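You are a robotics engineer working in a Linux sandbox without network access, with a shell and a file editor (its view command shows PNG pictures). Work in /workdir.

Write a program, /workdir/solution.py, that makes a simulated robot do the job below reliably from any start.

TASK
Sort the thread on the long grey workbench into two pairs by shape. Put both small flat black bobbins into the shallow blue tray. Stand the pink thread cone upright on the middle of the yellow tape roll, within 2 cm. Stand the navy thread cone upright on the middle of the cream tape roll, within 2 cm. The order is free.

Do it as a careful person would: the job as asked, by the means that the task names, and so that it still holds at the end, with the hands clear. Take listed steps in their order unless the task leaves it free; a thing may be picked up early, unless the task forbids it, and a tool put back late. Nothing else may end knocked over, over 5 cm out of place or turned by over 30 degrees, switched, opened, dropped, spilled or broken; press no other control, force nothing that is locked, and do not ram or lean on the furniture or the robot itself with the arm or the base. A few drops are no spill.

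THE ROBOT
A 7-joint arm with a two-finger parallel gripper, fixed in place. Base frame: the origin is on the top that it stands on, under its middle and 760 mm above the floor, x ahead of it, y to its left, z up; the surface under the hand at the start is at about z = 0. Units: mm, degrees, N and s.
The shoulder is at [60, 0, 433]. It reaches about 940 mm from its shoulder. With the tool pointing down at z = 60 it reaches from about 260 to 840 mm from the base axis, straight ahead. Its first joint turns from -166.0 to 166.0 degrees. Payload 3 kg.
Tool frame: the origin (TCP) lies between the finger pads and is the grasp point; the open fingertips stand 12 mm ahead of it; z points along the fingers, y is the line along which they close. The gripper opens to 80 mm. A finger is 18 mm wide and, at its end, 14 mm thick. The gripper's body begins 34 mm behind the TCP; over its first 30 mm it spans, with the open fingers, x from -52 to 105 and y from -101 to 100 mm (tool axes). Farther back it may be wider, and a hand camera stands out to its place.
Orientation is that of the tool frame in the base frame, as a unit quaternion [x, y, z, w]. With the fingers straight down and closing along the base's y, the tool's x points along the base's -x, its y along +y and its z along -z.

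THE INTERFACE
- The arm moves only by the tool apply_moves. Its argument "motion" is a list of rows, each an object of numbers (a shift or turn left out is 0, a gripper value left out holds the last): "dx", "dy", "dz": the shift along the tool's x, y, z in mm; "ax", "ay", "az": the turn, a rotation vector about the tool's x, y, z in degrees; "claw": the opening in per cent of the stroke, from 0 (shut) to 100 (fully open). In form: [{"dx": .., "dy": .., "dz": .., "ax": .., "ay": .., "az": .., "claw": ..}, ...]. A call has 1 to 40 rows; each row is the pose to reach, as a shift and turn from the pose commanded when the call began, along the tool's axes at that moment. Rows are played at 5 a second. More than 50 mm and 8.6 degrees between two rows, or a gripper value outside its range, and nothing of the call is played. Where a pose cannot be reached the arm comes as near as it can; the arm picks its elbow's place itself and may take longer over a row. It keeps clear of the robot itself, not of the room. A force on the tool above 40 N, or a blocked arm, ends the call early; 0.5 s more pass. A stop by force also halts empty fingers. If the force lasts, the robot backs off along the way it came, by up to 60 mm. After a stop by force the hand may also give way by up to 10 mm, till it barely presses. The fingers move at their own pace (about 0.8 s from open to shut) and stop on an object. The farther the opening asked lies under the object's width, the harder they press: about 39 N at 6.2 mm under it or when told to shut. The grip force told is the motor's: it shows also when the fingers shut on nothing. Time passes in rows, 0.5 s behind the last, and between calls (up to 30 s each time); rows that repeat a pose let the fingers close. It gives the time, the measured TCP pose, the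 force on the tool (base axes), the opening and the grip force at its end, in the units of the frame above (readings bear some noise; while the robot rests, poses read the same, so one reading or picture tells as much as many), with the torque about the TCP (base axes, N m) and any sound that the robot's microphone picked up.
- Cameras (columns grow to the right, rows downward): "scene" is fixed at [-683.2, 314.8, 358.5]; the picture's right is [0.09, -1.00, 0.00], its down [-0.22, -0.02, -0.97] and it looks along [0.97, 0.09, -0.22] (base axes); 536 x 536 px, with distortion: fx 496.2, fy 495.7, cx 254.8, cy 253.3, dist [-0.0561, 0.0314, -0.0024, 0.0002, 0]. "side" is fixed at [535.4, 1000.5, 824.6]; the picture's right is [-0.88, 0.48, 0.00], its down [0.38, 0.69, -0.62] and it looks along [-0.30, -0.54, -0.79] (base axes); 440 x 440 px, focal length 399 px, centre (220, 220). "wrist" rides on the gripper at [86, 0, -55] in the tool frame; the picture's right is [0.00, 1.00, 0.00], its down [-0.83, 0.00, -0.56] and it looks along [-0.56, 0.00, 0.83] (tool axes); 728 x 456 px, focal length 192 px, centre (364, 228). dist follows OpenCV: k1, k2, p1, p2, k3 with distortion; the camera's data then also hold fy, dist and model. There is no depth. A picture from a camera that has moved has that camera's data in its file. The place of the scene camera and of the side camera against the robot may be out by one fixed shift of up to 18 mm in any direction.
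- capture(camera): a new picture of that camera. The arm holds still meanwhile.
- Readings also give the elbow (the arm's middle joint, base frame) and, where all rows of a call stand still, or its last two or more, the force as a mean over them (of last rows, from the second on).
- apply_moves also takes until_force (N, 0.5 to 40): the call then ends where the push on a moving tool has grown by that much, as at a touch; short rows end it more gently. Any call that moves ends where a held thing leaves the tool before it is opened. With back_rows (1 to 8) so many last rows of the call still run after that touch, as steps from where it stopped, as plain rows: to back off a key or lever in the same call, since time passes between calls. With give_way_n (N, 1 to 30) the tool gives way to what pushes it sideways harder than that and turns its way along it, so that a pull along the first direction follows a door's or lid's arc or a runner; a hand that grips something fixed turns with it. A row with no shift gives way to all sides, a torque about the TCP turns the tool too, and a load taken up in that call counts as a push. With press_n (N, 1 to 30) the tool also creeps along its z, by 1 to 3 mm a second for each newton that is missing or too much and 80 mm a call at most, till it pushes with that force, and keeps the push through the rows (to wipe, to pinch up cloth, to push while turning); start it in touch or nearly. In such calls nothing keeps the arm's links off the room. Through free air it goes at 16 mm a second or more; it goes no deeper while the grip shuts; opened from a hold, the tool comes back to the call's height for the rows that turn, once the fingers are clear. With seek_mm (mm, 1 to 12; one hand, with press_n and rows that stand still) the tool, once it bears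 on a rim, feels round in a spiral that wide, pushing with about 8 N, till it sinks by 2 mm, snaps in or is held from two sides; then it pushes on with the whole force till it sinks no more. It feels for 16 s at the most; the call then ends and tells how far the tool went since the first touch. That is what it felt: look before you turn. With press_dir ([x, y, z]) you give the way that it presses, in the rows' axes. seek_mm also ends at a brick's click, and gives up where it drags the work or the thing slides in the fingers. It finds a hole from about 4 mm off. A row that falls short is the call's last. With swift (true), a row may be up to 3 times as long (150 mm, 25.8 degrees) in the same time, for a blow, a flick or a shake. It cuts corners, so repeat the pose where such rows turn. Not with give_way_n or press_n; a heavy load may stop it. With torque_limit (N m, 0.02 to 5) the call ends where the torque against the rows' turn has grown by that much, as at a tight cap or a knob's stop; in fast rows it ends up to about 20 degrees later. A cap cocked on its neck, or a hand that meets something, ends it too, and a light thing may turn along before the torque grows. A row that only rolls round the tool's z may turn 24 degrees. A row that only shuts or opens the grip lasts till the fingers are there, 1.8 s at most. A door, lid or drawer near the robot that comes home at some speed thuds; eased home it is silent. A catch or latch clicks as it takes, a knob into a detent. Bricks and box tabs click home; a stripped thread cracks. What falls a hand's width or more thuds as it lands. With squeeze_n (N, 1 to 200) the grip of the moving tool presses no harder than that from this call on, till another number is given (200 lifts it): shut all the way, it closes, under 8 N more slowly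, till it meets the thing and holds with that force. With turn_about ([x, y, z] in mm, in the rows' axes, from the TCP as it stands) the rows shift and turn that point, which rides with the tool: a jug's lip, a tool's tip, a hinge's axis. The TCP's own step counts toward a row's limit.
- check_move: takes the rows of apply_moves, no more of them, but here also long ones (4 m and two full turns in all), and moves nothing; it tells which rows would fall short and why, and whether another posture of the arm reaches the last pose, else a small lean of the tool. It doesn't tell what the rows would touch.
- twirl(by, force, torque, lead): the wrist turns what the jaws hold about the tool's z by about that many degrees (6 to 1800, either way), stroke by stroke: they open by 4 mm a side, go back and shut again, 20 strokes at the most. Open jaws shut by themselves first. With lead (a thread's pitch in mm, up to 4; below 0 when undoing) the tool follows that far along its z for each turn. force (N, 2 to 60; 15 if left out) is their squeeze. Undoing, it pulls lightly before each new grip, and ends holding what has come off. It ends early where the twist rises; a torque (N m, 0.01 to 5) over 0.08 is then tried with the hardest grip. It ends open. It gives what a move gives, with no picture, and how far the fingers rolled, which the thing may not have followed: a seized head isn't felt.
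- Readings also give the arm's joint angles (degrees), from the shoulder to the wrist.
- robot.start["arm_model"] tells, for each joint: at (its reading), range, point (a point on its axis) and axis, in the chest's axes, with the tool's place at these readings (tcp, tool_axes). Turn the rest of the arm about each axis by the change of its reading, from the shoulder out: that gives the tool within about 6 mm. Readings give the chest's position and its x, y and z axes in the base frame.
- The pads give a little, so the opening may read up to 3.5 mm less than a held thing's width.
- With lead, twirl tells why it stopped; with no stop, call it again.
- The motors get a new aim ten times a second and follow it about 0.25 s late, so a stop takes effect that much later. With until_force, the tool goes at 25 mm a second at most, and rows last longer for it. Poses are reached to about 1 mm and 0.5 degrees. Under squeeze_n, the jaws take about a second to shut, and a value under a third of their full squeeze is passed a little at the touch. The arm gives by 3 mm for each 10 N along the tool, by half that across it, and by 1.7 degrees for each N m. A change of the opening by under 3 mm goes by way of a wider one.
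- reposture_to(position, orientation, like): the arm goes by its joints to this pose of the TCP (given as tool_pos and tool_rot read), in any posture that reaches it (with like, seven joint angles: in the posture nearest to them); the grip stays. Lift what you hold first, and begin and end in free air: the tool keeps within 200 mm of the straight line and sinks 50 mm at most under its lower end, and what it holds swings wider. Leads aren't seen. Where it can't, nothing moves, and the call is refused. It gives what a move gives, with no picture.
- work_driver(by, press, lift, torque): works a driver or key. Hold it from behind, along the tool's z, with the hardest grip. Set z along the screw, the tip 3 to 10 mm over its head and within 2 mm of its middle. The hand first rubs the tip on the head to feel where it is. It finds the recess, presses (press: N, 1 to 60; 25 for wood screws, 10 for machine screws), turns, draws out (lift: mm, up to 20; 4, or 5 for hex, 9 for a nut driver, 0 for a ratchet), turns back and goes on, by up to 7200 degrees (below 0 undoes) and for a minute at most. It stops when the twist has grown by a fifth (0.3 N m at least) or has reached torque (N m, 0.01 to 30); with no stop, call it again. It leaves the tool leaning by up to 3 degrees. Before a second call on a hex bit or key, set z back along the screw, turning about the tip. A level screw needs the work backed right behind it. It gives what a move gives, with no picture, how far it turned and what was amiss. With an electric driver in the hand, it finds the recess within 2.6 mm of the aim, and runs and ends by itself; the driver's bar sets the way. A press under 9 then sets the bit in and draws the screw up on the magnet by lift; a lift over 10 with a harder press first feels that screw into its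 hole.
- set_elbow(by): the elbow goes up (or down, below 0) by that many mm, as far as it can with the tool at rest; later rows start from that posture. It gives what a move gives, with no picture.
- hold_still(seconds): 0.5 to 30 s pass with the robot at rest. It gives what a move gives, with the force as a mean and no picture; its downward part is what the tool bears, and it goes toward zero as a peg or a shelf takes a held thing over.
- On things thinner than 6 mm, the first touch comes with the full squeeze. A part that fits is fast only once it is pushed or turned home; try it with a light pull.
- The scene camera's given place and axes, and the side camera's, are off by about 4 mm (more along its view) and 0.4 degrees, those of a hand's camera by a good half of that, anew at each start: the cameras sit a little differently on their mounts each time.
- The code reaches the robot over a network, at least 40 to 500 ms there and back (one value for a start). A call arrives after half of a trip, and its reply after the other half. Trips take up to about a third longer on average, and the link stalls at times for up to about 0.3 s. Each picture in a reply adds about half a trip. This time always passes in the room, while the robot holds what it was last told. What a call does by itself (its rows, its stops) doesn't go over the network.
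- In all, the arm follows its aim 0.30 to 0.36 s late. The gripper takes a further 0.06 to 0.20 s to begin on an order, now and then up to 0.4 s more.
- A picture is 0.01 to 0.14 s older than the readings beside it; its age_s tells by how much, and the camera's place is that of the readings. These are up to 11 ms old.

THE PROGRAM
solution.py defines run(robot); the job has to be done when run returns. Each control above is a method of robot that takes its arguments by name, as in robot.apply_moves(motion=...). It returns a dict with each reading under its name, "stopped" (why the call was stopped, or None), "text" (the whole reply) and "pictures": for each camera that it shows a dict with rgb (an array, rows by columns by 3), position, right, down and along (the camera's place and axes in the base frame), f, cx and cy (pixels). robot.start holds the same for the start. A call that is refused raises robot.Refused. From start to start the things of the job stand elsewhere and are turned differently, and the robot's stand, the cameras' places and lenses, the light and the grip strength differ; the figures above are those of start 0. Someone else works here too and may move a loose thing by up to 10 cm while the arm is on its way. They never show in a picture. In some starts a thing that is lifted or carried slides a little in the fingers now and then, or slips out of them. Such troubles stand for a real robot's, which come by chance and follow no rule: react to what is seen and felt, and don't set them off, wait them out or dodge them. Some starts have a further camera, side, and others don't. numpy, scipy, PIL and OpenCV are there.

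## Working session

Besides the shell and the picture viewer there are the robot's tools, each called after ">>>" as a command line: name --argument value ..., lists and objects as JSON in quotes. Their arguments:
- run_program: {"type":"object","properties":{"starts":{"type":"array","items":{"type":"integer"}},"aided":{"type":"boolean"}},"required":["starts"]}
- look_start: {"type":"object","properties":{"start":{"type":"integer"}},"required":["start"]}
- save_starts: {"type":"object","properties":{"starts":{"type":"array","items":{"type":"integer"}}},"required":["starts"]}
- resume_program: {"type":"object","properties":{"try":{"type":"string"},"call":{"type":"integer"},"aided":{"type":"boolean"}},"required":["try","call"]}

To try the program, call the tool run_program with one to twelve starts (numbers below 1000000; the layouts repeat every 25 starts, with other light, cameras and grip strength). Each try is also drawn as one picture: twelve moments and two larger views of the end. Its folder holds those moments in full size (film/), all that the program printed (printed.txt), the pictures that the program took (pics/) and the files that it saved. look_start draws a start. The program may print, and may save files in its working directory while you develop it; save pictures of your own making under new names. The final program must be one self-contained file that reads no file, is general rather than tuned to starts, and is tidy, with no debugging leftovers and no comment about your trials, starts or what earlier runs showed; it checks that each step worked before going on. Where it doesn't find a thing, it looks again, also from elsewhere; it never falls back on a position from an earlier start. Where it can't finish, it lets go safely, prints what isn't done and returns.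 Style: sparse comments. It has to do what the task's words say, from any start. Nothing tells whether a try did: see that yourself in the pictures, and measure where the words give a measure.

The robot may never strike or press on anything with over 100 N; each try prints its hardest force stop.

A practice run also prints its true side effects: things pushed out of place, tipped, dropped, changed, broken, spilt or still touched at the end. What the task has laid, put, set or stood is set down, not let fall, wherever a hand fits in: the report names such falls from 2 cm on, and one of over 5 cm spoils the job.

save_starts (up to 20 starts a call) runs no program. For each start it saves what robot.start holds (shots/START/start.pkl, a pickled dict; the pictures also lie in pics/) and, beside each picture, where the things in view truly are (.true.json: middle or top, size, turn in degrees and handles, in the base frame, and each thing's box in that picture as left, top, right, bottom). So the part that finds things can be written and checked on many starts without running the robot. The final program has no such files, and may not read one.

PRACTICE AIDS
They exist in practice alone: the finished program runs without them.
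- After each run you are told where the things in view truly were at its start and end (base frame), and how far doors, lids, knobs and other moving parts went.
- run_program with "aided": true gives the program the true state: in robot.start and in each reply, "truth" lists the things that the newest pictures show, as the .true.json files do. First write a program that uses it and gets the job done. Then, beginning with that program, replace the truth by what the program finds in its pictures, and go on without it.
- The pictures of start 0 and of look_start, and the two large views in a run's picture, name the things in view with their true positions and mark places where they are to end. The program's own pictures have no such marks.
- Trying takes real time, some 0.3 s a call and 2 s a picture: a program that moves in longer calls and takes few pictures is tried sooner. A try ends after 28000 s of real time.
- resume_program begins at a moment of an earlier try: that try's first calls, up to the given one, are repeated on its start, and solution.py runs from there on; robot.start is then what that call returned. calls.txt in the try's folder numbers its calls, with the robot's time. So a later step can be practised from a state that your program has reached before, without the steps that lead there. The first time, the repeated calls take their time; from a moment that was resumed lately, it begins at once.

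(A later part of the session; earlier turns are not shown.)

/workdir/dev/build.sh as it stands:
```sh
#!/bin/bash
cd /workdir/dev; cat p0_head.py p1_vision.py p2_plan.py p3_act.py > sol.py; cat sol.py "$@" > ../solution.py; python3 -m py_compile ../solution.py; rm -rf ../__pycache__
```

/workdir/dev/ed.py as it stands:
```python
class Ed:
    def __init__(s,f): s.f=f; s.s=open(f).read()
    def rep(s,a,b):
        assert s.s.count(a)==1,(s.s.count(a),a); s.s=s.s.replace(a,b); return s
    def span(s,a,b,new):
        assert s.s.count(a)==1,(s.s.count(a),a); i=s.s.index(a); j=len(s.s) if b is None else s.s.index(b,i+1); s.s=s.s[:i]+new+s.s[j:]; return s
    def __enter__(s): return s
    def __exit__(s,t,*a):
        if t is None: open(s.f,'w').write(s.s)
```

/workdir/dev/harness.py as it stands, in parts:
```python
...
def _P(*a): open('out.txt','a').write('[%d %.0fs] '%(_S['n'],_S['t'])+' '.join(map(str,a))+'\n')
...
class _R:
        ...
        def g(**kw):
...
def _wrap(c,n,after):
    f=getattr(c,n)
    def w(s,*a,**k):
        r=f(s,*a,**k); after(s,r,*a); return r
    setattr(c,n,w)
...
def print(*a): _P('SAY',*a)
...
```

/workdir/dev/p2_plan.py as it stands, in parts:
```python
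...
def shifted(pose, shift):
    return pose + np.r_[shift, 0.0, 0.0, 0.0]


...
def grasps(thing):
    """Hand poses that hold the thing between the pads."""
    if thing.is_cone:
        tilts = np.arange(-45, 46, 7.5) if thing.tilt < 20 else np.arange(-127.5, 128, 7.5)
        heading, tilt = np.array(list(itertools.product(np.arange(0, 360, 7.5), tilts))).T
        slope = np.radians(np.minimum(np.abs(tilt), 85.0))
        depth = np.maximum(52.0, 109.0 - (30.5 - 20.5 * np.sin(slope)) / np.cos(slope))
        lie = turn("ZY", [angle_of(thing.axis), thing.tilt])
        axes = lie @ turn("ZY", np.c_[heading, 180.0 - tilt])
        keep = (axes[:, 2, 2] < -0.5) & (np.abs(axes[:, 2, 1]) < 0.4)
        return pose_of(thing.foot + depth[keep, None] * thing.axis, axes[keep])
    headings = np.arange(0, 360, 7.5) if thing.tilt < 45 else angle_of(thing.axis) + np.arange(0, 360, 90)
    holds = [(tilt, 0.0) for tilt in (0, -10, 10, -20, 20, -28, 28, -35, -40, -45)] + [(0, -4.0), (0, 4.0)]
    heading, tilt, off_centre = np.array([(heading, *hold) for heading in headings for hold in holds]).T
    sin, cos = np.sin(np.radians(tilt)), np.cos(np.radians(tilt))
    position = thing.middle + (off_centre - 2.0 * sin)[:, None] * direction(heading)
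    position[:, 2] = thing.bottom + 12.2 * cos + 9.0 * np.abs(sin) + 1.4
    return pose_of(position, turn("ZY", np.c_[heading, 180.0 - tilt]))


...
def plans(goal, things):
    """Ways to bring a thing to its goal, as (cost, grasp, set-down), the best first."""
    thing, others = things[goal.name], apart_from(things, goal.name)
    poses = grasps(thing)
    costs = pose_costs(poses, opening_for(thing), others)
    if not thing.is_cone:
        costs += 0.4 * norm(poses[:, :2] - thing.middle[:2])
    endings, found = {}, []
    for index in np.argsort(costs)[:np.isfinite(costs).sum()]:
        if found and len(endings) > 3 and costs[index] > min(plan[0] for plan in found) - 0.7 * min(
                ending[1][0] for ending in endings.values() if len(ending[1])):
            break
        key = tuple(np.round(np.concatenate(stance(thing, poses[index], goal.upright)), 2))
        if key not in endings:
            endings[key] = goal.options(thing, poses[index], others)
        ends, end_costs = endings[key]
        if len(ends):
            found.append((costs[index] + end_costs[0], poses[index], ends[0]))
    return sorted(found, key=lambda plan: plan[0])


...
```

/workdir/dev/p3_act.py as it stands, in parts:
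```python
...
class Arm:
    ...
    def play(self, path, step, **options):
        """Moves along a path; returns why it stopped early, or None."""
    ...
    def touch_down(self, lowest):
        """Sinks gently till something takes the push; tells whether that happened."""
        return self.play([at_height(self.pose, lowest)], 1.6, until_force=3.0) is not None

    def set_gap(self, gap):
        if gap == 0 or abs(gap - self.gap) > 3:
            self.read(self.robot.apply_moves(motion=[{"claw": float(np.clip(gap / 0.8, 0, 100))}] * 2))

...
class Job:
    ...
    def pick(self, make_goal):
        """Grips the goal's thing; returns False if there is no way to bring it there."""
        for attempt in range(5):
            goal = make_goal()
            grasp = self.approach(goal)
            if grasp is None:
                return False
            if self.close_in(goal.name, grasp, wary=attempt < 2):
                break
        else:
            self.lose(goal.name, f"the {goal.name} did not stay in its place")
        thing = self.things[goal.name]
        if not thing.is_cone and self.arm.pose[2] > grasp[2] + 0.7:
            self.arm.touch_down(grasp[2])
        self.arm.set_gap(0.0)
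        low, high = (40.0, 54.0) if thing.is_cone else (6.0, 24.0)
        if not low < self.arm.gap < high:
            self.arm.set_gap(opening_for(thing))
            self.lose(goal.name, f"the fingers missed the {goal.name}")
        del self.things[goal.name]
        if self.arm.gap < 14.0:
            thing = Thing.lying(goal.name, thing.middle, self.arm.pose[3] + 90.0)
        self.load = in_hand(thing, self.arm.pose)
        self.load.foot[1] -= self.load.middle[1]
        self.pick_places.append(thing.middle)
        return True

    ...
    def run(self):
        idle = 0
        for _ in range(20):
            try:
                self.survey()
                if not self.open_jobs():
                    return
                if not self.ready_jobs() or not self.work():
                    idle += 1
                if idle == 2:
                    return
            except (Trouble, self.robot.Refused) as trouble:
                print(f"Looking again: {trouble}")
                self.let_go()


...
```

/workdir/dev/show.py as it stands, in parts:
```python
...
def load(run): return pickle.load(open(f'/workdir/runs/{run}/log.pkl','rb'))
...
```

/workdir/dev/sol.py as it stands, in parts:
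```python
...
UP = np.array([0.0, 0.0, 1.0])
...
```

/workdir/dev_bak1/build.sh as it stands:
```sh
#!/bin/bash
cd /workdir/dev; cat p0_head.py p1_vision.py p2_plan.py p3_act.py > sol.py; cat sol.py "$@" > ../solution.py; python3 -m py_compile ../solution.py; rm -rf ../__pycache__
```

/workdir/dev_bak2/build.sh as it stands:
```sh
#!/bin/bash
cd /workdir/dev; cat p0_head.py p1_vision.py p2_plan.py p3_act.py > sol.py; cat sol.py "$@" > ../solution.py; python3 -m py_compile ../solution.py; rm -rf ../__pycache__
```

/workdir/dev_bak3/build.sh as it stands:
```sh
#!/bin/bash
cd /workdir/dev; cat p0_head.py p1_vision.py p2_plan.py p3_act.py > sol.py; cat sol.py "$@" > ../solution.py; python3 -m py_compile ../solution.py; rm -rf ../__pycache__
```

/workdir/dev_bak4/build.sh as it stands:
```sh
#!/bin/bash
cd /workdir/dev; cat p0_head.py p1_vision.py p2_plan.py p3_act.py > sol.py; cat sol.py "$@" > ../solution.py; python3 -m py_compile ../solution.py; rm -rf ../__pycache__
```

>>> run_program --starts '[303,305,306,307,308,309,310]' --aided true

```text
start 303: the program ran to its end; ended at 222 s after 159 calls; force stops 0; side effects: none; picture: runs/034_start303/film.png
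truly, at the start (base frame, mm): full bobbin middle [321.0, -11.0, 5.0], turned 9.0 degrees; bobbin tray top [507.0, 236.0, 2.0], turned -3.0 degrees; full bobbin middle [483.0, 171.0, 5.0], turned 96.0 degrees; pink thread cone middle [621.0, 58.0, 55.0], turned 107.0 degrees; yellow tape roll middle [111.0, 299.0, 7.0], turned -48.0 degrees; navy thread cone middle [929.0, 6.0, 55.0], turned -124.0 degrees; masking tape roll middle [665.0, 274.0, 23.0], turned -166.0 degrees; bobbin tray middle [507.0, 236.0, 8.0], turned -3.0 degrees
truly, at the end (base frame, mm): full bobbin middle [512.0, 249.0, 9.0], turned 84.0 degrees; bobbin tray top [511.0, 236.0, 2.0], turned -3.0 degrees; full bobbin middle [512.0, 221.0, 9.0], turned 105.0 degrees; pink thread cone middle [112.0, 300.0, 68.0], turned -147.0 degrees; yellow tape roll middle [111.0, 299.0, 7.0], turned -48.0 degrees; navy thread cone middle [666.0, 274.0, 99.0], turned -131.0 degrees; masking tape roll middle [665.0, 274.0, 23.0], turned -166.0 degrees; thread spool middle [524.0, 100.0, 22.0], turned 0.0 degrees; bobbin tray middle [511.0, 236.0, 8.0], turned -3.0 degrees

start 305: the program ran to its end; ended at 306 s after 214 calls; force stops 1, the hardest at 40 N; side effects: none; picture: runs/034_start305/film.png
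truly, at the start (base frame, mm): full bobbin middle [306.0, 234.0, 5.0], turned -83.0 degrees; bobbin tray top [515.0, 680.0, 2.0], turned -53.0 degrees; full bobbin middle [753.0, 477.0, 5.0], turned 67.0 degrees; pink thread cone middle [485.0, 371.0, 55.0], turned 101.0 degrees; yellow tape roll middle [412.0, 289.0, 7.0], turned 145.0 degrees; navy thread cone middle [618.0, 496.0, 55.0], turned -121.0 degrees; masking tape roll middle [697.0, 563.0, 23.0], turned 123.0 degrees
truly, at the end (base frame, mm): full bobbin middle [503.0, 672.0, 9.0], turned -38.0 degrees; bobbin tray top [515.0, 683.0, 2.0], turned -53.0 degrees; full bobbin middle [527.0, 692.0, 9.0], turned 53.0 degrees; pink thread cone middle [414.0, 290.0, 68.0], turned 102.0 degrees; yellow tape roll middle [412.0, 289.0, 7.0], turned 145.0 degrees; navy thread cone middle [697.0, 563.0, 99.0], turned -120.0 degrees; masking tape roll middle [697.0, 563.0, 23.0], turned 123.0 degrees; thread spool middle [541.0, 470.0, 22.0], turned 45.0 degrees; bobbin tray middle [515.0, 683.0, 8.0], turned -53.0 degrees

start 306: the program ran to its end; ended at 181 s after 132 calls; force stops 0; side effects: none; picture: runs/034_start306/film.png
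truly, at the start (base frame, mm): full bobbin middle [131.0, 724.0, 5.0], turned 64.0 degrees; bobbin tray top [397.0, 500.0, 2.0], turned -90.0 degrees; full bobbin middle [268.0, 216.0, 5.0], turned 1.0 degrees; pink thread cone middle [300.0, 797.0, 55.0], turned -142.0 degrees; yellow tape roll middle [281.0, 638.0, 7.0], turned 153.0 degrees; navy thread cone middle [146.0, 308.0, 55.0], turned -161.0 degrees; masking tape roll middle [407.0, 320.0, 23.0], turned -90.0 degrees; bobbin tray middle [397.0, 500.0, 8.0], turned -90.0 degrees; thread spool middle [247.0, 500.0, 22.0], turned -90.0 degrees
truly, at the end (base frame, mm): full bobbin middle [412.0, 499.0, 9.0], turned -22.0 degrees; bobbin tray top [397.0, 500.0, 2.0], turned -90.0 degrees; full bobbin middle [383.0, 498.0, 9.0], turned -51.0 degrees; pink thread cone middle [282.0, 639.0, 68.0], turned -140.0 degrees; yellow tape roll middle [281.0, 639.0, 7.0], turned 153.0 degrees; navy thread cone middle [408.0, 320.0, 99.0], turned 168.0 degrees; masking tape roll middle [407.0, 320.0, 23.0], turned -90.0 degrees; bobbin tray middle [397.0, 500.0, 8.0], turned -90.0 degrees; thread spool middle [247.0, 500.0, 22.0], turned -90.0 degrees

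start 307: the program ran to its end; ended at 244 s after 160 calls; force stops 0; side effects: none; picture: runs/034_start307/film.png
truly, at the start (base frame, mm): full bobbin middle [251.0, 399.0, 5.0], turned 57.0 degrees; bobbin tray top [469.0, 190.0, 2.0], turned 144.0 degrees; full bobbin middle [681.0, 412.0, 5.0], turned 157.0 degrees; pink thread cone middle [339.0, 102.0, 55.0], turned -130.0 degrees; yellow tape roll middle [344.0, 351.0, 7.0], turned 131.0 degrees; navy thread cone middle [592.0, 282.0, 55.0], turned 89.0 degrees; masking tape roll middle [552.0, 655.0, 23.0], turned -30.0 degrees; thread spool middle [420.0, 279.0, 22.0], turned 45.0 degrees
truly, at the end (base frame, mm): full bobbin middle [464.0, 177.0, 9.0], turned 57.0 degrees; bobbin tray top [469.0, 190.0, 2.0], turned 144.0 degrees; full bobbin middle [476.0, 199.0, 9.0], turned 127.0 degrees; pink thread cone middle [344.0, 352.0, 68.0], turned -108.0 degrees; yellow tape roll middle [344.0, 351.0, 7.0], turned 131.0 degrees; navy thread cone middle [553.0, 656.0, 99.0], turned 113.0 degrees; masking tape roll middle [553.0, 656.0, 23.0], turned -30.0 degrees; thread spool middle [420.0, 279.0, 22.0], turned 45.0 degrees; bobbin tray middle [469.0, 190.0, 8.0], turned 144.0 degrees

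start 308: the program ran to its end; ended at 200 s after 122 calls; force stops 0; side effects: none; picture: runs/034_start308/film.png
truly, at the start (base frame, mm): full bobbin middle [580.0, 20.0, 5.0], turned 116.0 degrees; bobbin tray top [399.0, -54.0, 2.0], turned -139.0 degrees; full bobbin middle [280.0, 206.0, 5.0], turned -82.0 degrees; pink thread cone middle [785.0, 138.0, 55.0], turned 40.0 degrees; yellow tape roll middle [826.0, -85.0, 7.0], turned -6.0 degrees; navy thread cone middle [249.0, 296.0, 55.0], turned 91.0 degrees; masking tape roll middle [494.0, 82.0, 23.0], turned -63.0 degrees; thread spool middle [500.0, 274.0, 22.0], turned 180.0 degrees
truly, at the end (base frame, mm): full bobbin middle [408.0, -66.0, 9.0], turned 66.0 degrees; bobbin tray top [399.0, -54.0, 2.0], turned -139.0 degrees; full bobbin middle [390.0, -43.0, 9.0], turned -171.0 degrees; pink thread cone middle [828.0, -86.0, 68.0], turned 32.0 degrees; yellow tape roll middle [827.0, -85.0, 7.0], turned -6.0 degrees; navy thread cone middle [494.0, 82.0, 99.0], turned 46.0 degrees; masking tape roll middle [494.0, 82.0, 23.0], turned -63.0 degrees; bobbin tray middle [399.0, -54.0, 8.0], turned -139.0 degrees

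start 309: the program ran to its end; ended at 241 s after 153 calls; force stops 0; side effects: none; picture: runs/034_start309/film.png
truly, at the start (base frame, mm): full bobbin middle [600.0, 324.0, 5.0], turned -89.0 degrees; bobbin tray top [734.0, 185.0, 2.0], turned -135.0 degrees; full bobbin middle [520.0, 272.0, 5.0], turned 77.0 degrees; pink thread cone middle [551.0, 484.0, 55.0], turned -121.0 degrees; yellow tape roll middle [759.0, 427.0, 7.0], turned 139.0 degrees; navy thread cone middle [431.0, 203.0, 55.0], turned -161.0 degrees; masking tape roll middle [566.0, 153.0, 23.0], turned -109.0 degrees; thread spool middle [628.0, 291.0, 22.0], turned -135.0 degrees; bobbin tray middle [734.0, 185.0, 8.0], turned -135.0 degrees
truly, at the end (base frame, mm): full bobbin middle [747.0, 176.0, 9.0], turned 158.0 degrees; bobbin tray top [734.0, 186.0, 2.0], turned -135.0 degrees; full bobbin middle [722.0, 195.0, 9.0], turned 67.0 degrees; pink thread cone middle [761.0, 429.0, 68.0], turned -128.0 degrees; yellow tape roll middle [760.0, 428.0, 7.0], turned 139.0 degrees; navy thread cone middle [566.0, 152.0, 99.0], turned -173.0 degrees; masking tape roll middle [566.0, 153.0, 23.0], turned -109.0 degrees; bobbin tray middle [734.0, 186.0, 8.0], turned -135.0 degrees; thread spool middle [628.0, 291.0, 22.0], turned -135.0 degrees

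start 310: the program ran to its end; ended at 191 s after 140 calls; force stops 0; side effects: none; picture: runs/034_start310/film.png
truly, at the start (base frame, mm): full bobbin middle [460.0, 588.0, 5.0], turned 69.0 degrees; bobbin tray top [461.0, 184.0, 2.0], turned 84.0 degrees; full bobbin middle [338.0, 426.0, 5.0], turned -146.0 degrees; pink thread cone middle [674.0, 594.0, 55.0], turned -21.0 degrees; yellow tape roll middle [735.0, 487.0, 7.0], turned 137.0 degrees; navy thread cone middle [274.0, 117.0, 55.0], turned -100.0 degrees; masking tape roll middle [366.0, 9.0, 23.0], turned -27.0 degrees; bobbin tray middle [461.0, 184.0, 8.0], turned 84.0 degrees; thread spool middle [492.0, 351.0, 22.0], turned -135.0 degrees
truly, at the end (base frame, mm): full bobbin middle [447.0, 186.0, 9.0], turned 23.0 degrees; bobbin tray top [462.0, 184.0, 2.0], turned 84.0 degrees; full bobbin middle [475.0, 183.0, 9.0], turned 159.0 degrees; pink thread cone middle [737.0, 488.0, 68.0], turned -28.0 degrees; yellow tape roll middle [736.0, 487.0, 7.0], turned 137.0 degrees; navy thread cone middle [365.0, 9.0, 99.0], turned -123.0 degrees; masking tape roll middle [366.0, 9.0, 23.0], turned -27.0 degrees; thread spool middle [492.0, 351.0, 22.0], turned -135.0 degrees; bobbin tray middle [462.0, 184.0, 8.0], turned 84.0 degrees
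```

```bash
cd /workdir/runs; for s in 303 305 306 307 308 309 310; do echo == $s; grep -h 'pick True\|STOP\|SAY\|GONE' 034_start$s/out.txt | sed 's/the commanded pose is now the measured on//' | cut -c1-180; done; echo; grep -B12 -A8 'passed its limit' 034_start305/out.txt | cut -c1-200
```

```text
== 303
[24 38s] pick True [483.5 171.8  13.1  82.3  -0.2   0. ] 20.8
[54 80s] pick True [279.2  60.1  14.8  15.    0.4 -19.6] 21.3
[72 108s] pick True [620.8  58.1  80.7   7.4  -0.1  -7.2] 48.0
[74 112s] STOP stopped in row 14: the held thing left the tool;  [468.7, 33.7, 117.7] [0.9, 0.5, -0.4] 0.0
[74 112s] SAY Looking again: stopped in row 14: the held thing left the tool; e
[97 142s] pick True [551.7  14.3  80.  -30.2   0.4  -7.7] 48.8
[123 180s] pick True [929.4   6.1  85.6   0.    0.1  37.8] 46.7
[159 221s] SAY Done: both bobbins lie in the tray and both cones stand on their rolls.
== 305
[24 42s] STOP stopped in row 1: the force on the tool passed its limit at 40 N (the readings are from af [305.8, 234.6, 14.5] [0.2, -0.9, 0.8] 19.7
[24 42s] pick True [305.8 234.6  14.5  67.1   0.  -19.9] 19.7
[26 45s] STOP stopped in row 15: the held thing left the tool;  [332.7, 413.0, 47.4] [-0.6, 0.8, -1.5] 0.0
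[26 45s] SAY Looking again: stopped in row 15: the held thing left the tool; e
[53 86s] pick True [286.  340.4  16.5 -14.7   0.1  20.1] 19.7
[55 89s] STOP stopped in row 12: the held thing left the tool;  [368.3, 463.5, 48.2] [-0.3, -0.4, -0.2] 0.0
[55 89s] SAY Looking again: stopped in row 12: the held thing left the tool; e
[83 130s] pick True [316.7 389.8  15.9   0.1  -0.2  20.1] 19.9
[104 159s] pick True [484.3 370.8  78.1  37.4   0.4   0. ] 46.4
[132 190s] pick True [619.1 496.6  84.   45.1   0.1  22.5] 46.2
[134 192s] STOP stopped in row 5: the held thing left the tool; e [630.8, 507.6, 148.5] [0.8, 0.9, 0.8] 0.2
[134 192s] SAY Looking again: stopped in row 5: the held thing left the tool; e
[155 220s] pick True [617.5 495.8  85.3  44.9   0.1  22.4] 46.0
[188 263s] pick True [750.  476.4  17.  232.1   0.1 -45. ] 19.7
[214 306s] SAY Done: both bobbins lie in the tray and both cones stand on their rolls.
== 306
[24 41s] pick True [131.  723.7  13.5  82.5   0.    0.2] 19.9
[45 75s] pick True [269.1 217.5  12.7  52.1   0.1  -0.5] 21.2
[70 109s] pick True [249.4 772.4  81.4  74.9   0.    7.5] 47.5
[97 142s] pick True [146.  308.4  80.2  75.2  -0.2  -7.5] 47.9
[132 181s] SAY Done: both bobbins lie in the tray and both cones stand on their rolls.
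== 307
[25 47s] pick True [250.8 399.2  13.2  59.8   0.3   0. ] 21.4
[46 83s] pick True [681.9 412.7  12.5  22.3  -0.1  -0. ] 21.1
[48 88s] STOP stopped in row 17: the held thing left the tool;  [451.9, 425.7, 73.1] [0.8, 0.4, 0.1] 0.0
[48 88s] SAY Looking again: stopped in row 17: the held thing left the tool; e
[75 130s] pick True [526.7 426.4  12.8  60.4   0.    0. ] 19.5
[96 162s] pick True [339.1 102.7  80.3  22.4   0.3  -7.5] 46.4
[122 196s] pick True [593.1 281.9  83.4  30.    0.3  14.9] 46.4
[160 244s] SAY Done: both bobbins lie in the tray and both cones stand on their rolls.
== 308
[24 48s] pick True [579.9  19.8  14.3   0.1   0.2  -9.9] 19.8
[42 79s] pick True [785.5 137.5  80.4   7.2  -0.3   7.7] 47.6
[69 120s] pick True [248.6 295.2  78.4  60.2  -0.1   0.2] 47.8
[98 164s] pick True [280.6 205.6  12.7  44.6  -0.2   0.5] 20.8
[122 199s] SAY Done: both bobbins lie in the tray and both cones stand on their rolls.
== 309
[24 44s] pick True [597.3 323.4  14.9 119.6   0.3  -9.7] 19.9
[26 48s] STOP stopped in row 17: the held thing left the tool;  [678.7, 334.1, 46.6] [1.7, -1.6, -0.2] 0.0
[26 48s] SAY Looking again: stopped in row 17: the held thing left the tool; e
[53 94s] pick True [597.8 363.1  13.   74.5   0.1  -0.1] 19.5
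[73 127s] pick True [550.8 483.9  82.4  45.2  -0.1  15.3] 47.1
[98 160s] pick True [431.7 203.1  78.4  30.1   0.2   0.2] 48.0
[129 200s] pick True [521.2 272.5  12.9 -30.1   0.3   0.1] 19.6
[153 240s] SAY Done: both bobbins lie in the tray and both cones stand on their rolls.
== 310
[24 43s] pick True [460.6 587.7  13.6  52.7  -0.2   0.2] 19.8
[43 72s]   look z44 GONE seco[339 426   5] e[ 16.7 -70.4] 
[56 91s] pick True [322.3 495.5  13.2  60.   -0.1  -0.1] 19.8
[77 121s] pick True [675.  592.8  86.3  44.7  -0.2  29.7] 44.1
[105 155s] pick True [274.8 117.   84.5  30.2   0.  -22.2] 48.0
[140 190s] SAY Done: both bobbins lie in the tray and both cones stand on their rolls.

[8 7s] mount [-0.4 -0.1 -2.7] tint [-8.7  0.7]
[14 24s] survey ye 1.2 | cr 1.1 | pi 0.7 | na 0.3 | tr 0.6 | sp 0.1 | fi 0.3 | se 1.2 missing [] open 4
[17 31s] approach second bobbin tray [306.  235.8  15.9  67.5   0.  -20. ] roll 24 clear 36.6 [ 54  12  -7 154 -10  33 -12]
[18 31s]   look z150  seco[306 235   5] e[0.2 1. ] 
[20 35s]   look z95  seco[306 235   5] e[0.4 1. ] 
[22 38s]   look z48  seco[306 235   5] e[0.2 1.1] 
[24 42s] STOP stopped in row 1: the force on the tool passed its limit at 40 N (the readings are from af [305.8, 234.6, 14.5] [0.2, -0.9, 0.8] 19.7
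[24 42s] pick True [305.8 234.6  14.5  67.1   0.  -19.9] 19.7
[26 45s] STOP stopped in row 15: the held thing left the tool; the commanded pose is now the measured on [332.7, 413.0, 47.4] [-0.6, 0.8, -1.5] 0.0
[26 45s] SAY Looking again: stopped in row 15: the held thing left the tool; the commanded pose is now the measured one
[27 47s] let_go
[43 70s] survey ye 1.2 | cr 1.1 | pi 0.4 | na 0.2 | tr 0.7 | sp 0.1 | fi 0.2 | se 1.7 missing [] open 4
[46 76s] approach second bobbin tray [286.1 341.9  15.9 -15.    0.   20. ] roll -72 clear 29.2 [111  23 -49 154 -24   7 104]
[47 76s]   look z154  seco[287 341   5] e[-0.2  1.1] 
[49 79s]   look z94  seco[287 341   5] e[-0.2  0.9] 
```

```bash
cd /workdir/dev; python3 - <<'E'
from ed import Ed
with Ed('p2_plan.py') as e:
    e.rep('12.2 * cos + 9.0 * np.abs(sin) + 1.4','12.2 * cos + 9.0 * np.abs(sin) + 1.3')
with Ed('p3_act.py') as e:
    e.rep('''        if not thing.is_cone and self.arm.pose[2] > grasp[2] + 0.7:
            self.arm.touch_down(grasp[2])
''','''        if not thing.is_cone:
            self.arm.trim_height(grasp[2])
''')
    e.rep('''    def set_gap(self, gap):
''','''    def trim_height(self, height):
        for _ in range(3):
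            if abs(self.pose[2] - height) > 0.6:
                self.play([shifted(self.pose, 0.8 * (height - self.pose[2]) * UP)], 1.6, until_force=3.0)

    def set_gap(self, gap):
''')
    e.rep('''                print(f"Looking again: {trouble}")
''','''                held = "" if self.load is None else f" with the {self.load.name}"
                print(f"Trouble{held}: {trouble}. Looking again.")
''')
E
cat >> harness.py <<'E'
_wrap(Arm,'trim_height',lambda s,r,h:_P('  trim dz %.1f'%(s.pose[2]-h)))
_wrap(Job,'close_in',lambda s,r,n,g,**k:_P('  closed dz %.1f'%(s.arm.pose[2]-g[2])))
E
./build.sh harness.py
```

```text
(no output)
```

>>> run_program --starts '[305,62,306,308,310,311]' --aided true

```text
start 305: the program ran to its end; ended at 207 s after 151 calls; force stops 0; side effects: none; picture: runs/035_start305/film.png
truly, at the start (base frame, mm): full bobbin middle [306.0, 234.0, 5.0], turned -83.0 degrees; bobbin tray top [515.0, 680.0, 2.0], turned -53.0 degrees; full bobbin middle [753.0, 477.0, 5.0], turned 67.0 degrees; pink thread cone middle [485.0, 371.0, 55.0], turned 101.0 degrees; yellow tape roll middle [412.0, 289.0, 7.0], turned 145.0 degrees; navy thread cone middle [618.0, 496.0, 55.0], turned -121.0 degrees; masking tape roll middle [697.0, 563.0, 23.0], turned 123.0 degrees
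truly, at the end (base frame, mm): full bobbin middle [503.0, 673.0, 9.0], turned -37.0 degrees; bobbin tray top [515.0, 682.0, 2.0], turned -53.0 degrees; full bobbin middle [529.0, 690.0, 9.0], turned 54.0 degrees; pink thread cone middle [414.0, 291.0, 68.0], turned 101.0 degrees; yellow tape roll middle [412.0, 289.0, 7.0], turned 145.0 degrees; navy thread cone middle [697.0, 563.0, 99.0], turned -121.0 degrees; masking tape roll middle [697.0, 563.0, 23.0], turned 123.0 degrees; thread spool middle [541.0, 470.0, 22.0], turned 45.0 degrees; bobbin tray middle [515.0, 682.0, 8.0], turned -53.0 degrees

start 62: the program ran to its end; ended at 163 s after 130 calls; force stops 0; side effects: none; picture: runs/035_start62/film.png
truly, at the start (base frame, mm): full bobbin middle [239.0, 294.0, 5.0], turned 138.0 degrees; bobbin tray top [476.0, 269.0, 2.0], turned 35.0 degrees; full bobbin middle [439.0, 9.0, 5.0], turned 19.0 degrees; pink thread cone middle [325.0, 266.0, 55.0], turned 40.0 degrees; yellow tape roll middle [262.0, 124.0, 7.0], turned -104.0 degrees; navy thread cone middle [906.0, 59.0, 55.0], turned 13.0 degrees; masking tape roll middle [747.0, 263.0, 23.0], turned 161.0 degrees; thread spool middle [501.0, 100.0, 22.0], turned 0.0 degrees; bobbin tray middle [476.0, 269.0, 8.0], turned 35.0 degrees
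truly, at the end (base frame, mm): full bobbin middle [469.0, 280.0, 9.0], turned -172.0 degrees; bobbin tray top [476.0, 269.0, 2.0], turned 35.0 degrees; full bobbin middle [483.0, 258.0, 9.0], turned -22.0 degrees; pink thread cone middle [263.0, 125.0, 68.0], turned 32.0 degrees; yellow tape roll middle [262.0, 124.0, 7.0], turned -104.0 degrees; navy thread cone middle [747.0, 263.0, 99.0], turned 20.0 degrees; masking tape roll middle [747.0, 263.0, 23.0], turned 161.0 degrees; thread spool middle [501.0, 100.0, 22.0], turned 0.0 degrees; bobbin tray middle [476.0, 269.0, 8.0], turned 35.0 degrees

start 306: the program ran to its end; ended at 233 s after 169 calls; force stops 0; side effects: none; picture: runs/035_start306/film.png
truly, at the start (base frame, mm): full bobbin middle [131.0, 724.0, 5.0], turned 64.0 degrees; bobbin tray top [397.0, 500.0, 2.0], turned -90.0 degrees; full bobbin middle [268.0, 216.0, 5.0], turned 1.0 degrees; pink thread cone middle [300.0, 797.0, 55.0], turned -142.0 degrees; yellow tape roll middle [281.0, 638.0, 7.0], turned 153.0 degrees; navy thread cone middle [146.0, 308.0, 55.0], turned -161.0 degrees; masking tape roll middle [407.0, 320.0, 23.0], turned -90.0 degrees; bobbin tray middle [397.0, 500.0, 8.0], turned -90.0 degrees; thread spool middle [247.0, 500.0, 22.0], turned -90.0 degrees
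truly, at the end (base frame, mm): full bobbin middle [410.0, 499.0, 9.0], turned -22.0 degrees; bobbin tray top [397.0, 500.0, 2.0], turned -90.0 degrees; full bobbin middle [385.0, 499.0, 9.0], turned 157.0 degrees; pink thread cone middle [280.0, 639.0, 68.0], turned -142.0 degrees; yellow tape roll middle [280.0, 638.0, 7.0], turned 153.0 degrees; navy thread cone middle [408.0, 321.0, 99.0], turned 134.0 degrees; masking tape roll middle [407.0, 320.0, 23.0], turned -90.0 degrees; bobbin tray middle [397.0, 500.0, 8.0], turned -90.0 degrees; thread spool middle [247.0, 500.0, 22.0], turned -90.0 degrees

start 308: the program ran to its end; ended at 202 s after 126 calls; force stops 0; side effects: none; picture: runs/035_start308/film.png
truly, at the start (base frame, mm): full bobbin middle [580.0, 20.0, 5.0], turned 116.0 degrees; bobbin tray top [399.0, -54.0, 2.0], turned -139.0 degrees; full bobbin middle [280.0, 206.0, 5.0], turned -82.0 degrees; pink thread cone middle [785.0, 138.0, 55.0], turned 40.0 degrees; yellow tape roll middle [826.0, -85.0, 7.0], turned -6.0 degrees; navy thread cone middle [249.0, 296.0, 55.0], turned 91.0 degrees; masking tape roll middle [494.0, 82.0, 23.0], turned -63.0 degrees; thread spool middle [500.0, 274.0, 22.0], turned 180.0 degrees
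truly, at the end (base frame, mm): full bobbin middle [408.0, -66.0, 9.0], turned 68.0 degrees; bobbin tray top [399.0, -54.0, 2.0], turned -139.0 degrees; full bobbin middle [389.0, -45.0, 9.0], turned -147.0 degrees; pink thread cone middle [827.0, -86.0, 68.0], turned 32.0 degrees; yellow tape roll middle [827.0, -85.0, 7.0], turned -6.0 degrees; navy thread cone middle [494.0, 82.0, 99.0], turned 46.0 degrees; masking tape roll middle [494.0, 82.0, 23.0], turned -63.0 degrees; bobbin tray middle [399.0, -54.0, 8.0], turned -139.0 degrees

start 310: the program ran to its end; ended at 289 s after 200 calls; force stops 0; side effects: none; picture: runs/035_start310/film.png
truly, at the start (base frame, mm): full bobbin middle [460.0, 588.0, 5.0], turned 69.0 degrees; bobbin tray top [461.0, 184.0, 2.0], turned 84.0 degrees; full bobbin middle [338.0, 426.0, 5.0], turned -146.0 degrees; pink thread cone middle [674.0, 594.0, 55.0], turned -21.0 degrees; yellow tape roll middle [735.0, 487.0, 7.0], turned 137.0 degrees; navy thread cone middle [274.0, 117.0, 55.0], turned -100.0 degrees; masking tape roll middle [366.0, 9.0, 23.0], turned -27.0 degrees; bobbin tray middle [461.0, 184.0, 8.0], turned 84.0 degrees; thread spool middle [492.0, 351.0, 22.0], turned -135.0 degrees
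truly, at the end (base frame, mm): full bobbin middle [474.0, 182.0, 9.0], turned -23.0 degrees; bobbin tray top [461.0, 184.0, 2.0], turned 84.0 degrees; full bobbin middle [450.0, 187.0, 9.0], turned -23.0 degrees; pink thread cone middle [736.0, 488.0, 68.0], turned -27.0 degrees; yellow tape roll middle [735.0, 487.0, 7.0], turned 137.0 degrees; navy thread cone middle [366.0, 9.0, 99.0], turned -123.0 degrees; masking tape roll middle [366.0, 9.0, 23.0], turned -27.0 degrees; thread spool middle [492.0, 351.0, 22.0], turned -135.0 degrees; bobbin tray middle [461.0, 184.0, 8.0], turned 84.0 degrees

start 311: the program ran to its end; ended at 203 s after 138 calls; force stops 0; side effects: none; picture: runs/035_start311/film.png
truly, at the start (base frame, mm): full bobbin middle [554.0, -145.0, 5.0], turned 79.0 degrees; bobbin tray top [500.0, -408.0, 2.0], turned 180.0 degrees; full bobbin middle [445.0, -222.0, 5.0], turned -148.0 degrees; pink thread cone middle [767.0, -181.0, 55.0], turned -12.0 degrees; yellow tape roll middle [812.0, -286.0, 7.0], turned 79.0 degrees; navy thread cone middle [421.0, -123.0, 55.0], turned -173.0 degrees; masking tape roll middle [143.0, -300.0, 23.0], turned -114.0 degrees; bobbin tray middle [500.0, -408.0, 8.0], turned 180.0 degrees; thread spool middle [500.0, -258.0, 22.0], turned 180.0 degrees
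truly, at the end (base frame, mm): full bobbin middle [498.0, -395.0, 9.0], turned 41.0 degrees; bobbin tray top [500.0, -409.0, 2.0], turned 180.0 degrees; full bobbin middle [499.0, -422.0, 9.0], turned 159.0 degrees; pink thread cone middle [814.0, -287.0, 68.0], turned -12.0 degrees; yellow tape roll middle [812.0, -286.0, 7.0], turned 79.0 degrees; navy thread cone middle [142.0, -300.0, 99.0], turned 142.0 degrees; masking tape roll middle [143.0, -300.0, 23.0], turned -114.0 degrees; bobbin tray middle [500.0, -409.0, 8.0], turned 180.0 degrees; thread spool middle [500.0, -258.0, 22.0], turned 180.0 degrees
```

```bash
cd /workdir/runs; for s in 305 62 306 308 310 311; do echo == $s; grep -h -B1 'trim' 035_start$s/out.txt | grep -v '^--' | tr '\n' ' '; echo; grep -h 'STOP\|SAY T\|GONE' 035_start$s/out.txt | sed 's/the commanded pose is now the measured on//' | cut -c1-160; done; echo; cut -c1-150 035_start310/out.txt | sed -n 14,62p
```

```text
== 305
[34 54s]   closed dz 0.3 [34 54s]   trim dz 0.3 [121 160s]   closed dz 1.0 [124 162s]   trim dz 0.3 
[22 36s]   look z48 GONE firs[306 235   5] e[-48.6 -81.9] 
== 62
[47 64s]   closed dz 0.9 [48 65s]   trim dz -0.2 [69 96s]   closed dz 1.7 [70 96s]   trim dz -0.4 
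== 306
[23 39s]   closed dz 0.5 [23 39s]   trim dz 0.5 [53 86s]   closed dz 0.1 [53 86s]   trim dz 0.1 
[103 157s] STOP stopped in row 13: the held thing left the tool;  [265.6, 312.4, 146.3] [0.0, 0.6, 0.3] 0.0
[103 157s] SAY Trouble with the navy cone: stopped in row 13: the held thing left the tool; e. Looking again.
== 308
[23 44s]   closed dz -0.4 [23 44s]   trim dz -0.4 [101 165s]   closed dz -0.2 [101 165s]   trim dz -0.2 
== 310
[23 42s]   closed dz 0.0 [23 42s]   trim dz 0.0 [52 88s]   closed dz 0.1 [52 88s]   trim dz 0.1 [73 120s]   closed dz 0.6 [73 120s]   trim dz 0.6 [102 164s]   closed dz -0.6 [102 164s]   trim dz -0.6 
[26 48s] STOP stopped in row 16: the held thing left the tool;  [414.4, 364.5, 44.9] [0.3, 0.1, 0.5] 0.0
[26 48s] SAY Trouble with the first bobbin: stopped in row 16: the held thing left the tool; e. Looking again.
[76 125s] STOP stopped in row 13: the held thing left the tool;  [403.2, 283.0, 59.4] [0.6, -0.8, -0.2] 0.3
[76 125s] SAY Trouble with the second bobbin: stopped in row 13: the held thing left the tool; e. Looking again.
[147 228s] SAY Trouble: the hand fell short of its aim. Looking again.
== 311
[23 41s]   closed dz -0.5 [23 41s]   trim dz -0.5 [56 94s]   closed dz -0.1 [56 94s]   trim dz -0.1 
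[44 75s]   look z44 GONE seco[ 554 -145    5] e[76.1 48.3] 

[46 78s] approach first bobbin tray [421.4 448.2  13.5  75.    0.    0. ] roll 24 clear 40.8 [ 39  32  11 121 -12  28 -15]
[47 78s]   look z151  firs[421 449   5] e[ 1.4 -0.4] 
[49 82s]   look z95  firs[421 449   5] e[ 1.1 -0. ] 
[51 86s]   look z43  firs[421 449   5] e[ 1.3 -0.1] 
[52 88s]   closed dz 0.1
[52 88s]   trim dz 0.1
[53 90s] pick True [421.8 447.3  14.   75.2  -0.1   0.3] 19.8
[55 94s] carry [474.3 181.5  18.    0.   -0.1   0.3] roll -24 19.5 [ 27  38  -2 139  10   3  16]
[56 94s]   look z46  tray[461 184   8] e[-0.4 -0.3] 
[58 98s]   sink True dz 3.1
[59 98s]   look z21  tray[461 184   8] e[0.1 0.3] 
[64 104s]   look z200  firs[475 182   9] tilt0.1 e[0.8 0.2] 
[67 110s] approach second bobbin tray [338.9 425.5  13.5  60.    0.    0. ] roll 3 clear 47.5 [ 48  24   8 135  -9  20   3]
[68 110s]   look z149  seco[339 425   5] e[ 0.8 -0.5] 
[70 114s]   look z96  seco[339 426   5] e[ 0.7 -0.1] 
[72 117s]   look z43  seco[339 426   5] e[ 0.6 -0.4] 
[73 120s]   closed dz 0.6
[73 120s]   trim dz 0.6
[74 121s] pick True [338.3 426.4  14.2  59.7  -0.1  -0.5] 20.0
[76 125s] STOP stopped in row 13: the held thing left the tool; the commanded pose is now the measured on [403.2, 283.0, 59.4] [0.6, -0.8, -0.2] 0.3
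[76 125s] SAY Trouble with the second bobbin: stopped in row 13: the held thing left the tool; the commanded pose is now the measured one. Looking aga
[77 126s] let_go
[93 148s] survey ye 1.1 | cr 0.9 | pi 0.6 | na 1.5 | tr 1.4 | sp 1.2 | fi 1.5 | se 1.2 missing [] open 3
[96 155s] approach second bobbin tray [363.9 358.3  13.5  45.    0.    0. ] roll -5 clear 47.5 [ 45  21   4 142  -5  17   8]
[97 155s]   look z150  seco[364 358   5] e[ 0.9 -0.7] 
[99 158s]   look z96  seco[364 359   5] e[ 0.9 -0.2] 
[101 162s]   look z43  seco[364 359   5] e[ 0.8 -0.3] 
[102 164s]   closed dz -0.6
[102 164s]   trim dz -0.6
[103 166s] pick True [363.2 357.9  13.1  45.    0.2  -0.2] 19.6
[106 172s] carry [448.6 184.9  17.1 180.    0.2  -0.2] roll 155 19.6 [   2   40   13  137  -63    9 -105]
[107 172s]   look z46  tray[462 184   8] e[1.4 0.3] 
[109 177s]   sink True dz -0.1
[110 177s]   look z17  tray[463 184   8] e[1.9 0.5] 
[115 184s]   look z200  seco[451 187   9] tilt0.3 e[0.8 0.4] 
[119 194s] approach pink cone yellow roll [674.2 593.4  85.6  45.    0.   30. ] roll 1 clear 65.6 [43 70  1 60 -2 21 -1]
[120 194s]   look z149  pink[674 594  55] e[ 0.  -0.4] 
[122 197s]   look z86  pink[674 594  55] e[ 0.4 -0.4] 
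[123 199s]   closed dz -0.4
[124 201s] pick True [673.4 592.7  85.1  45.   -0.   29.7] 44.1
[134 210s] carry [734.7 486.5 123.8  37.5  -0.   29.7] roll 2 39.4 [35 65  2 70 -1 15 -2]
[134 210s] carry [734.7 486.5 123.8  37.5  -0.   29.7] roll 2 39.4 [35 65  2 70 -1 15 -2]
[135 210s]   look z143  yell[736 487   7] e[ 0.8 -0.2] held pink[735 494  79] tilt6.6 e[ 0.1 -0.5] T7 gap 39.4 miss [-5.2 12.1 10.7] true [0. 8.]
[137 215s]   sink True dz -1.0
[138 215s]   look z132  yell[736 487   7] e[ 0.6 -0.5] held pink[736 487  68] tilt0.5 e[ 0.2 -0.2] T1 gap 39.4 miss [ 0.4  0.7 -0.8] true [1. 0.]
[141 218s]   alone True pink[736 487  67] tilt0.2 e[ 0.  -0.6]
[145 223s]   look z198  pink[736 487  67] tilt0.2 e[ 0.3 -0.7] 
[147 228s] SAY Trouble: the hand fell short of its aim. Looking again.
[147 228s] let_go
```

```bash
cd /workdir/dev; ./build.sh; cd ..; awk 'length>120' solution.py; grep -c 'harness\|truth\|pickle' solution.py; cp solution.py final_v2.py; md5sum solution.py
```

```text
0
875c048c3b414e4cc39f911f6dc11e20  solution.py
```

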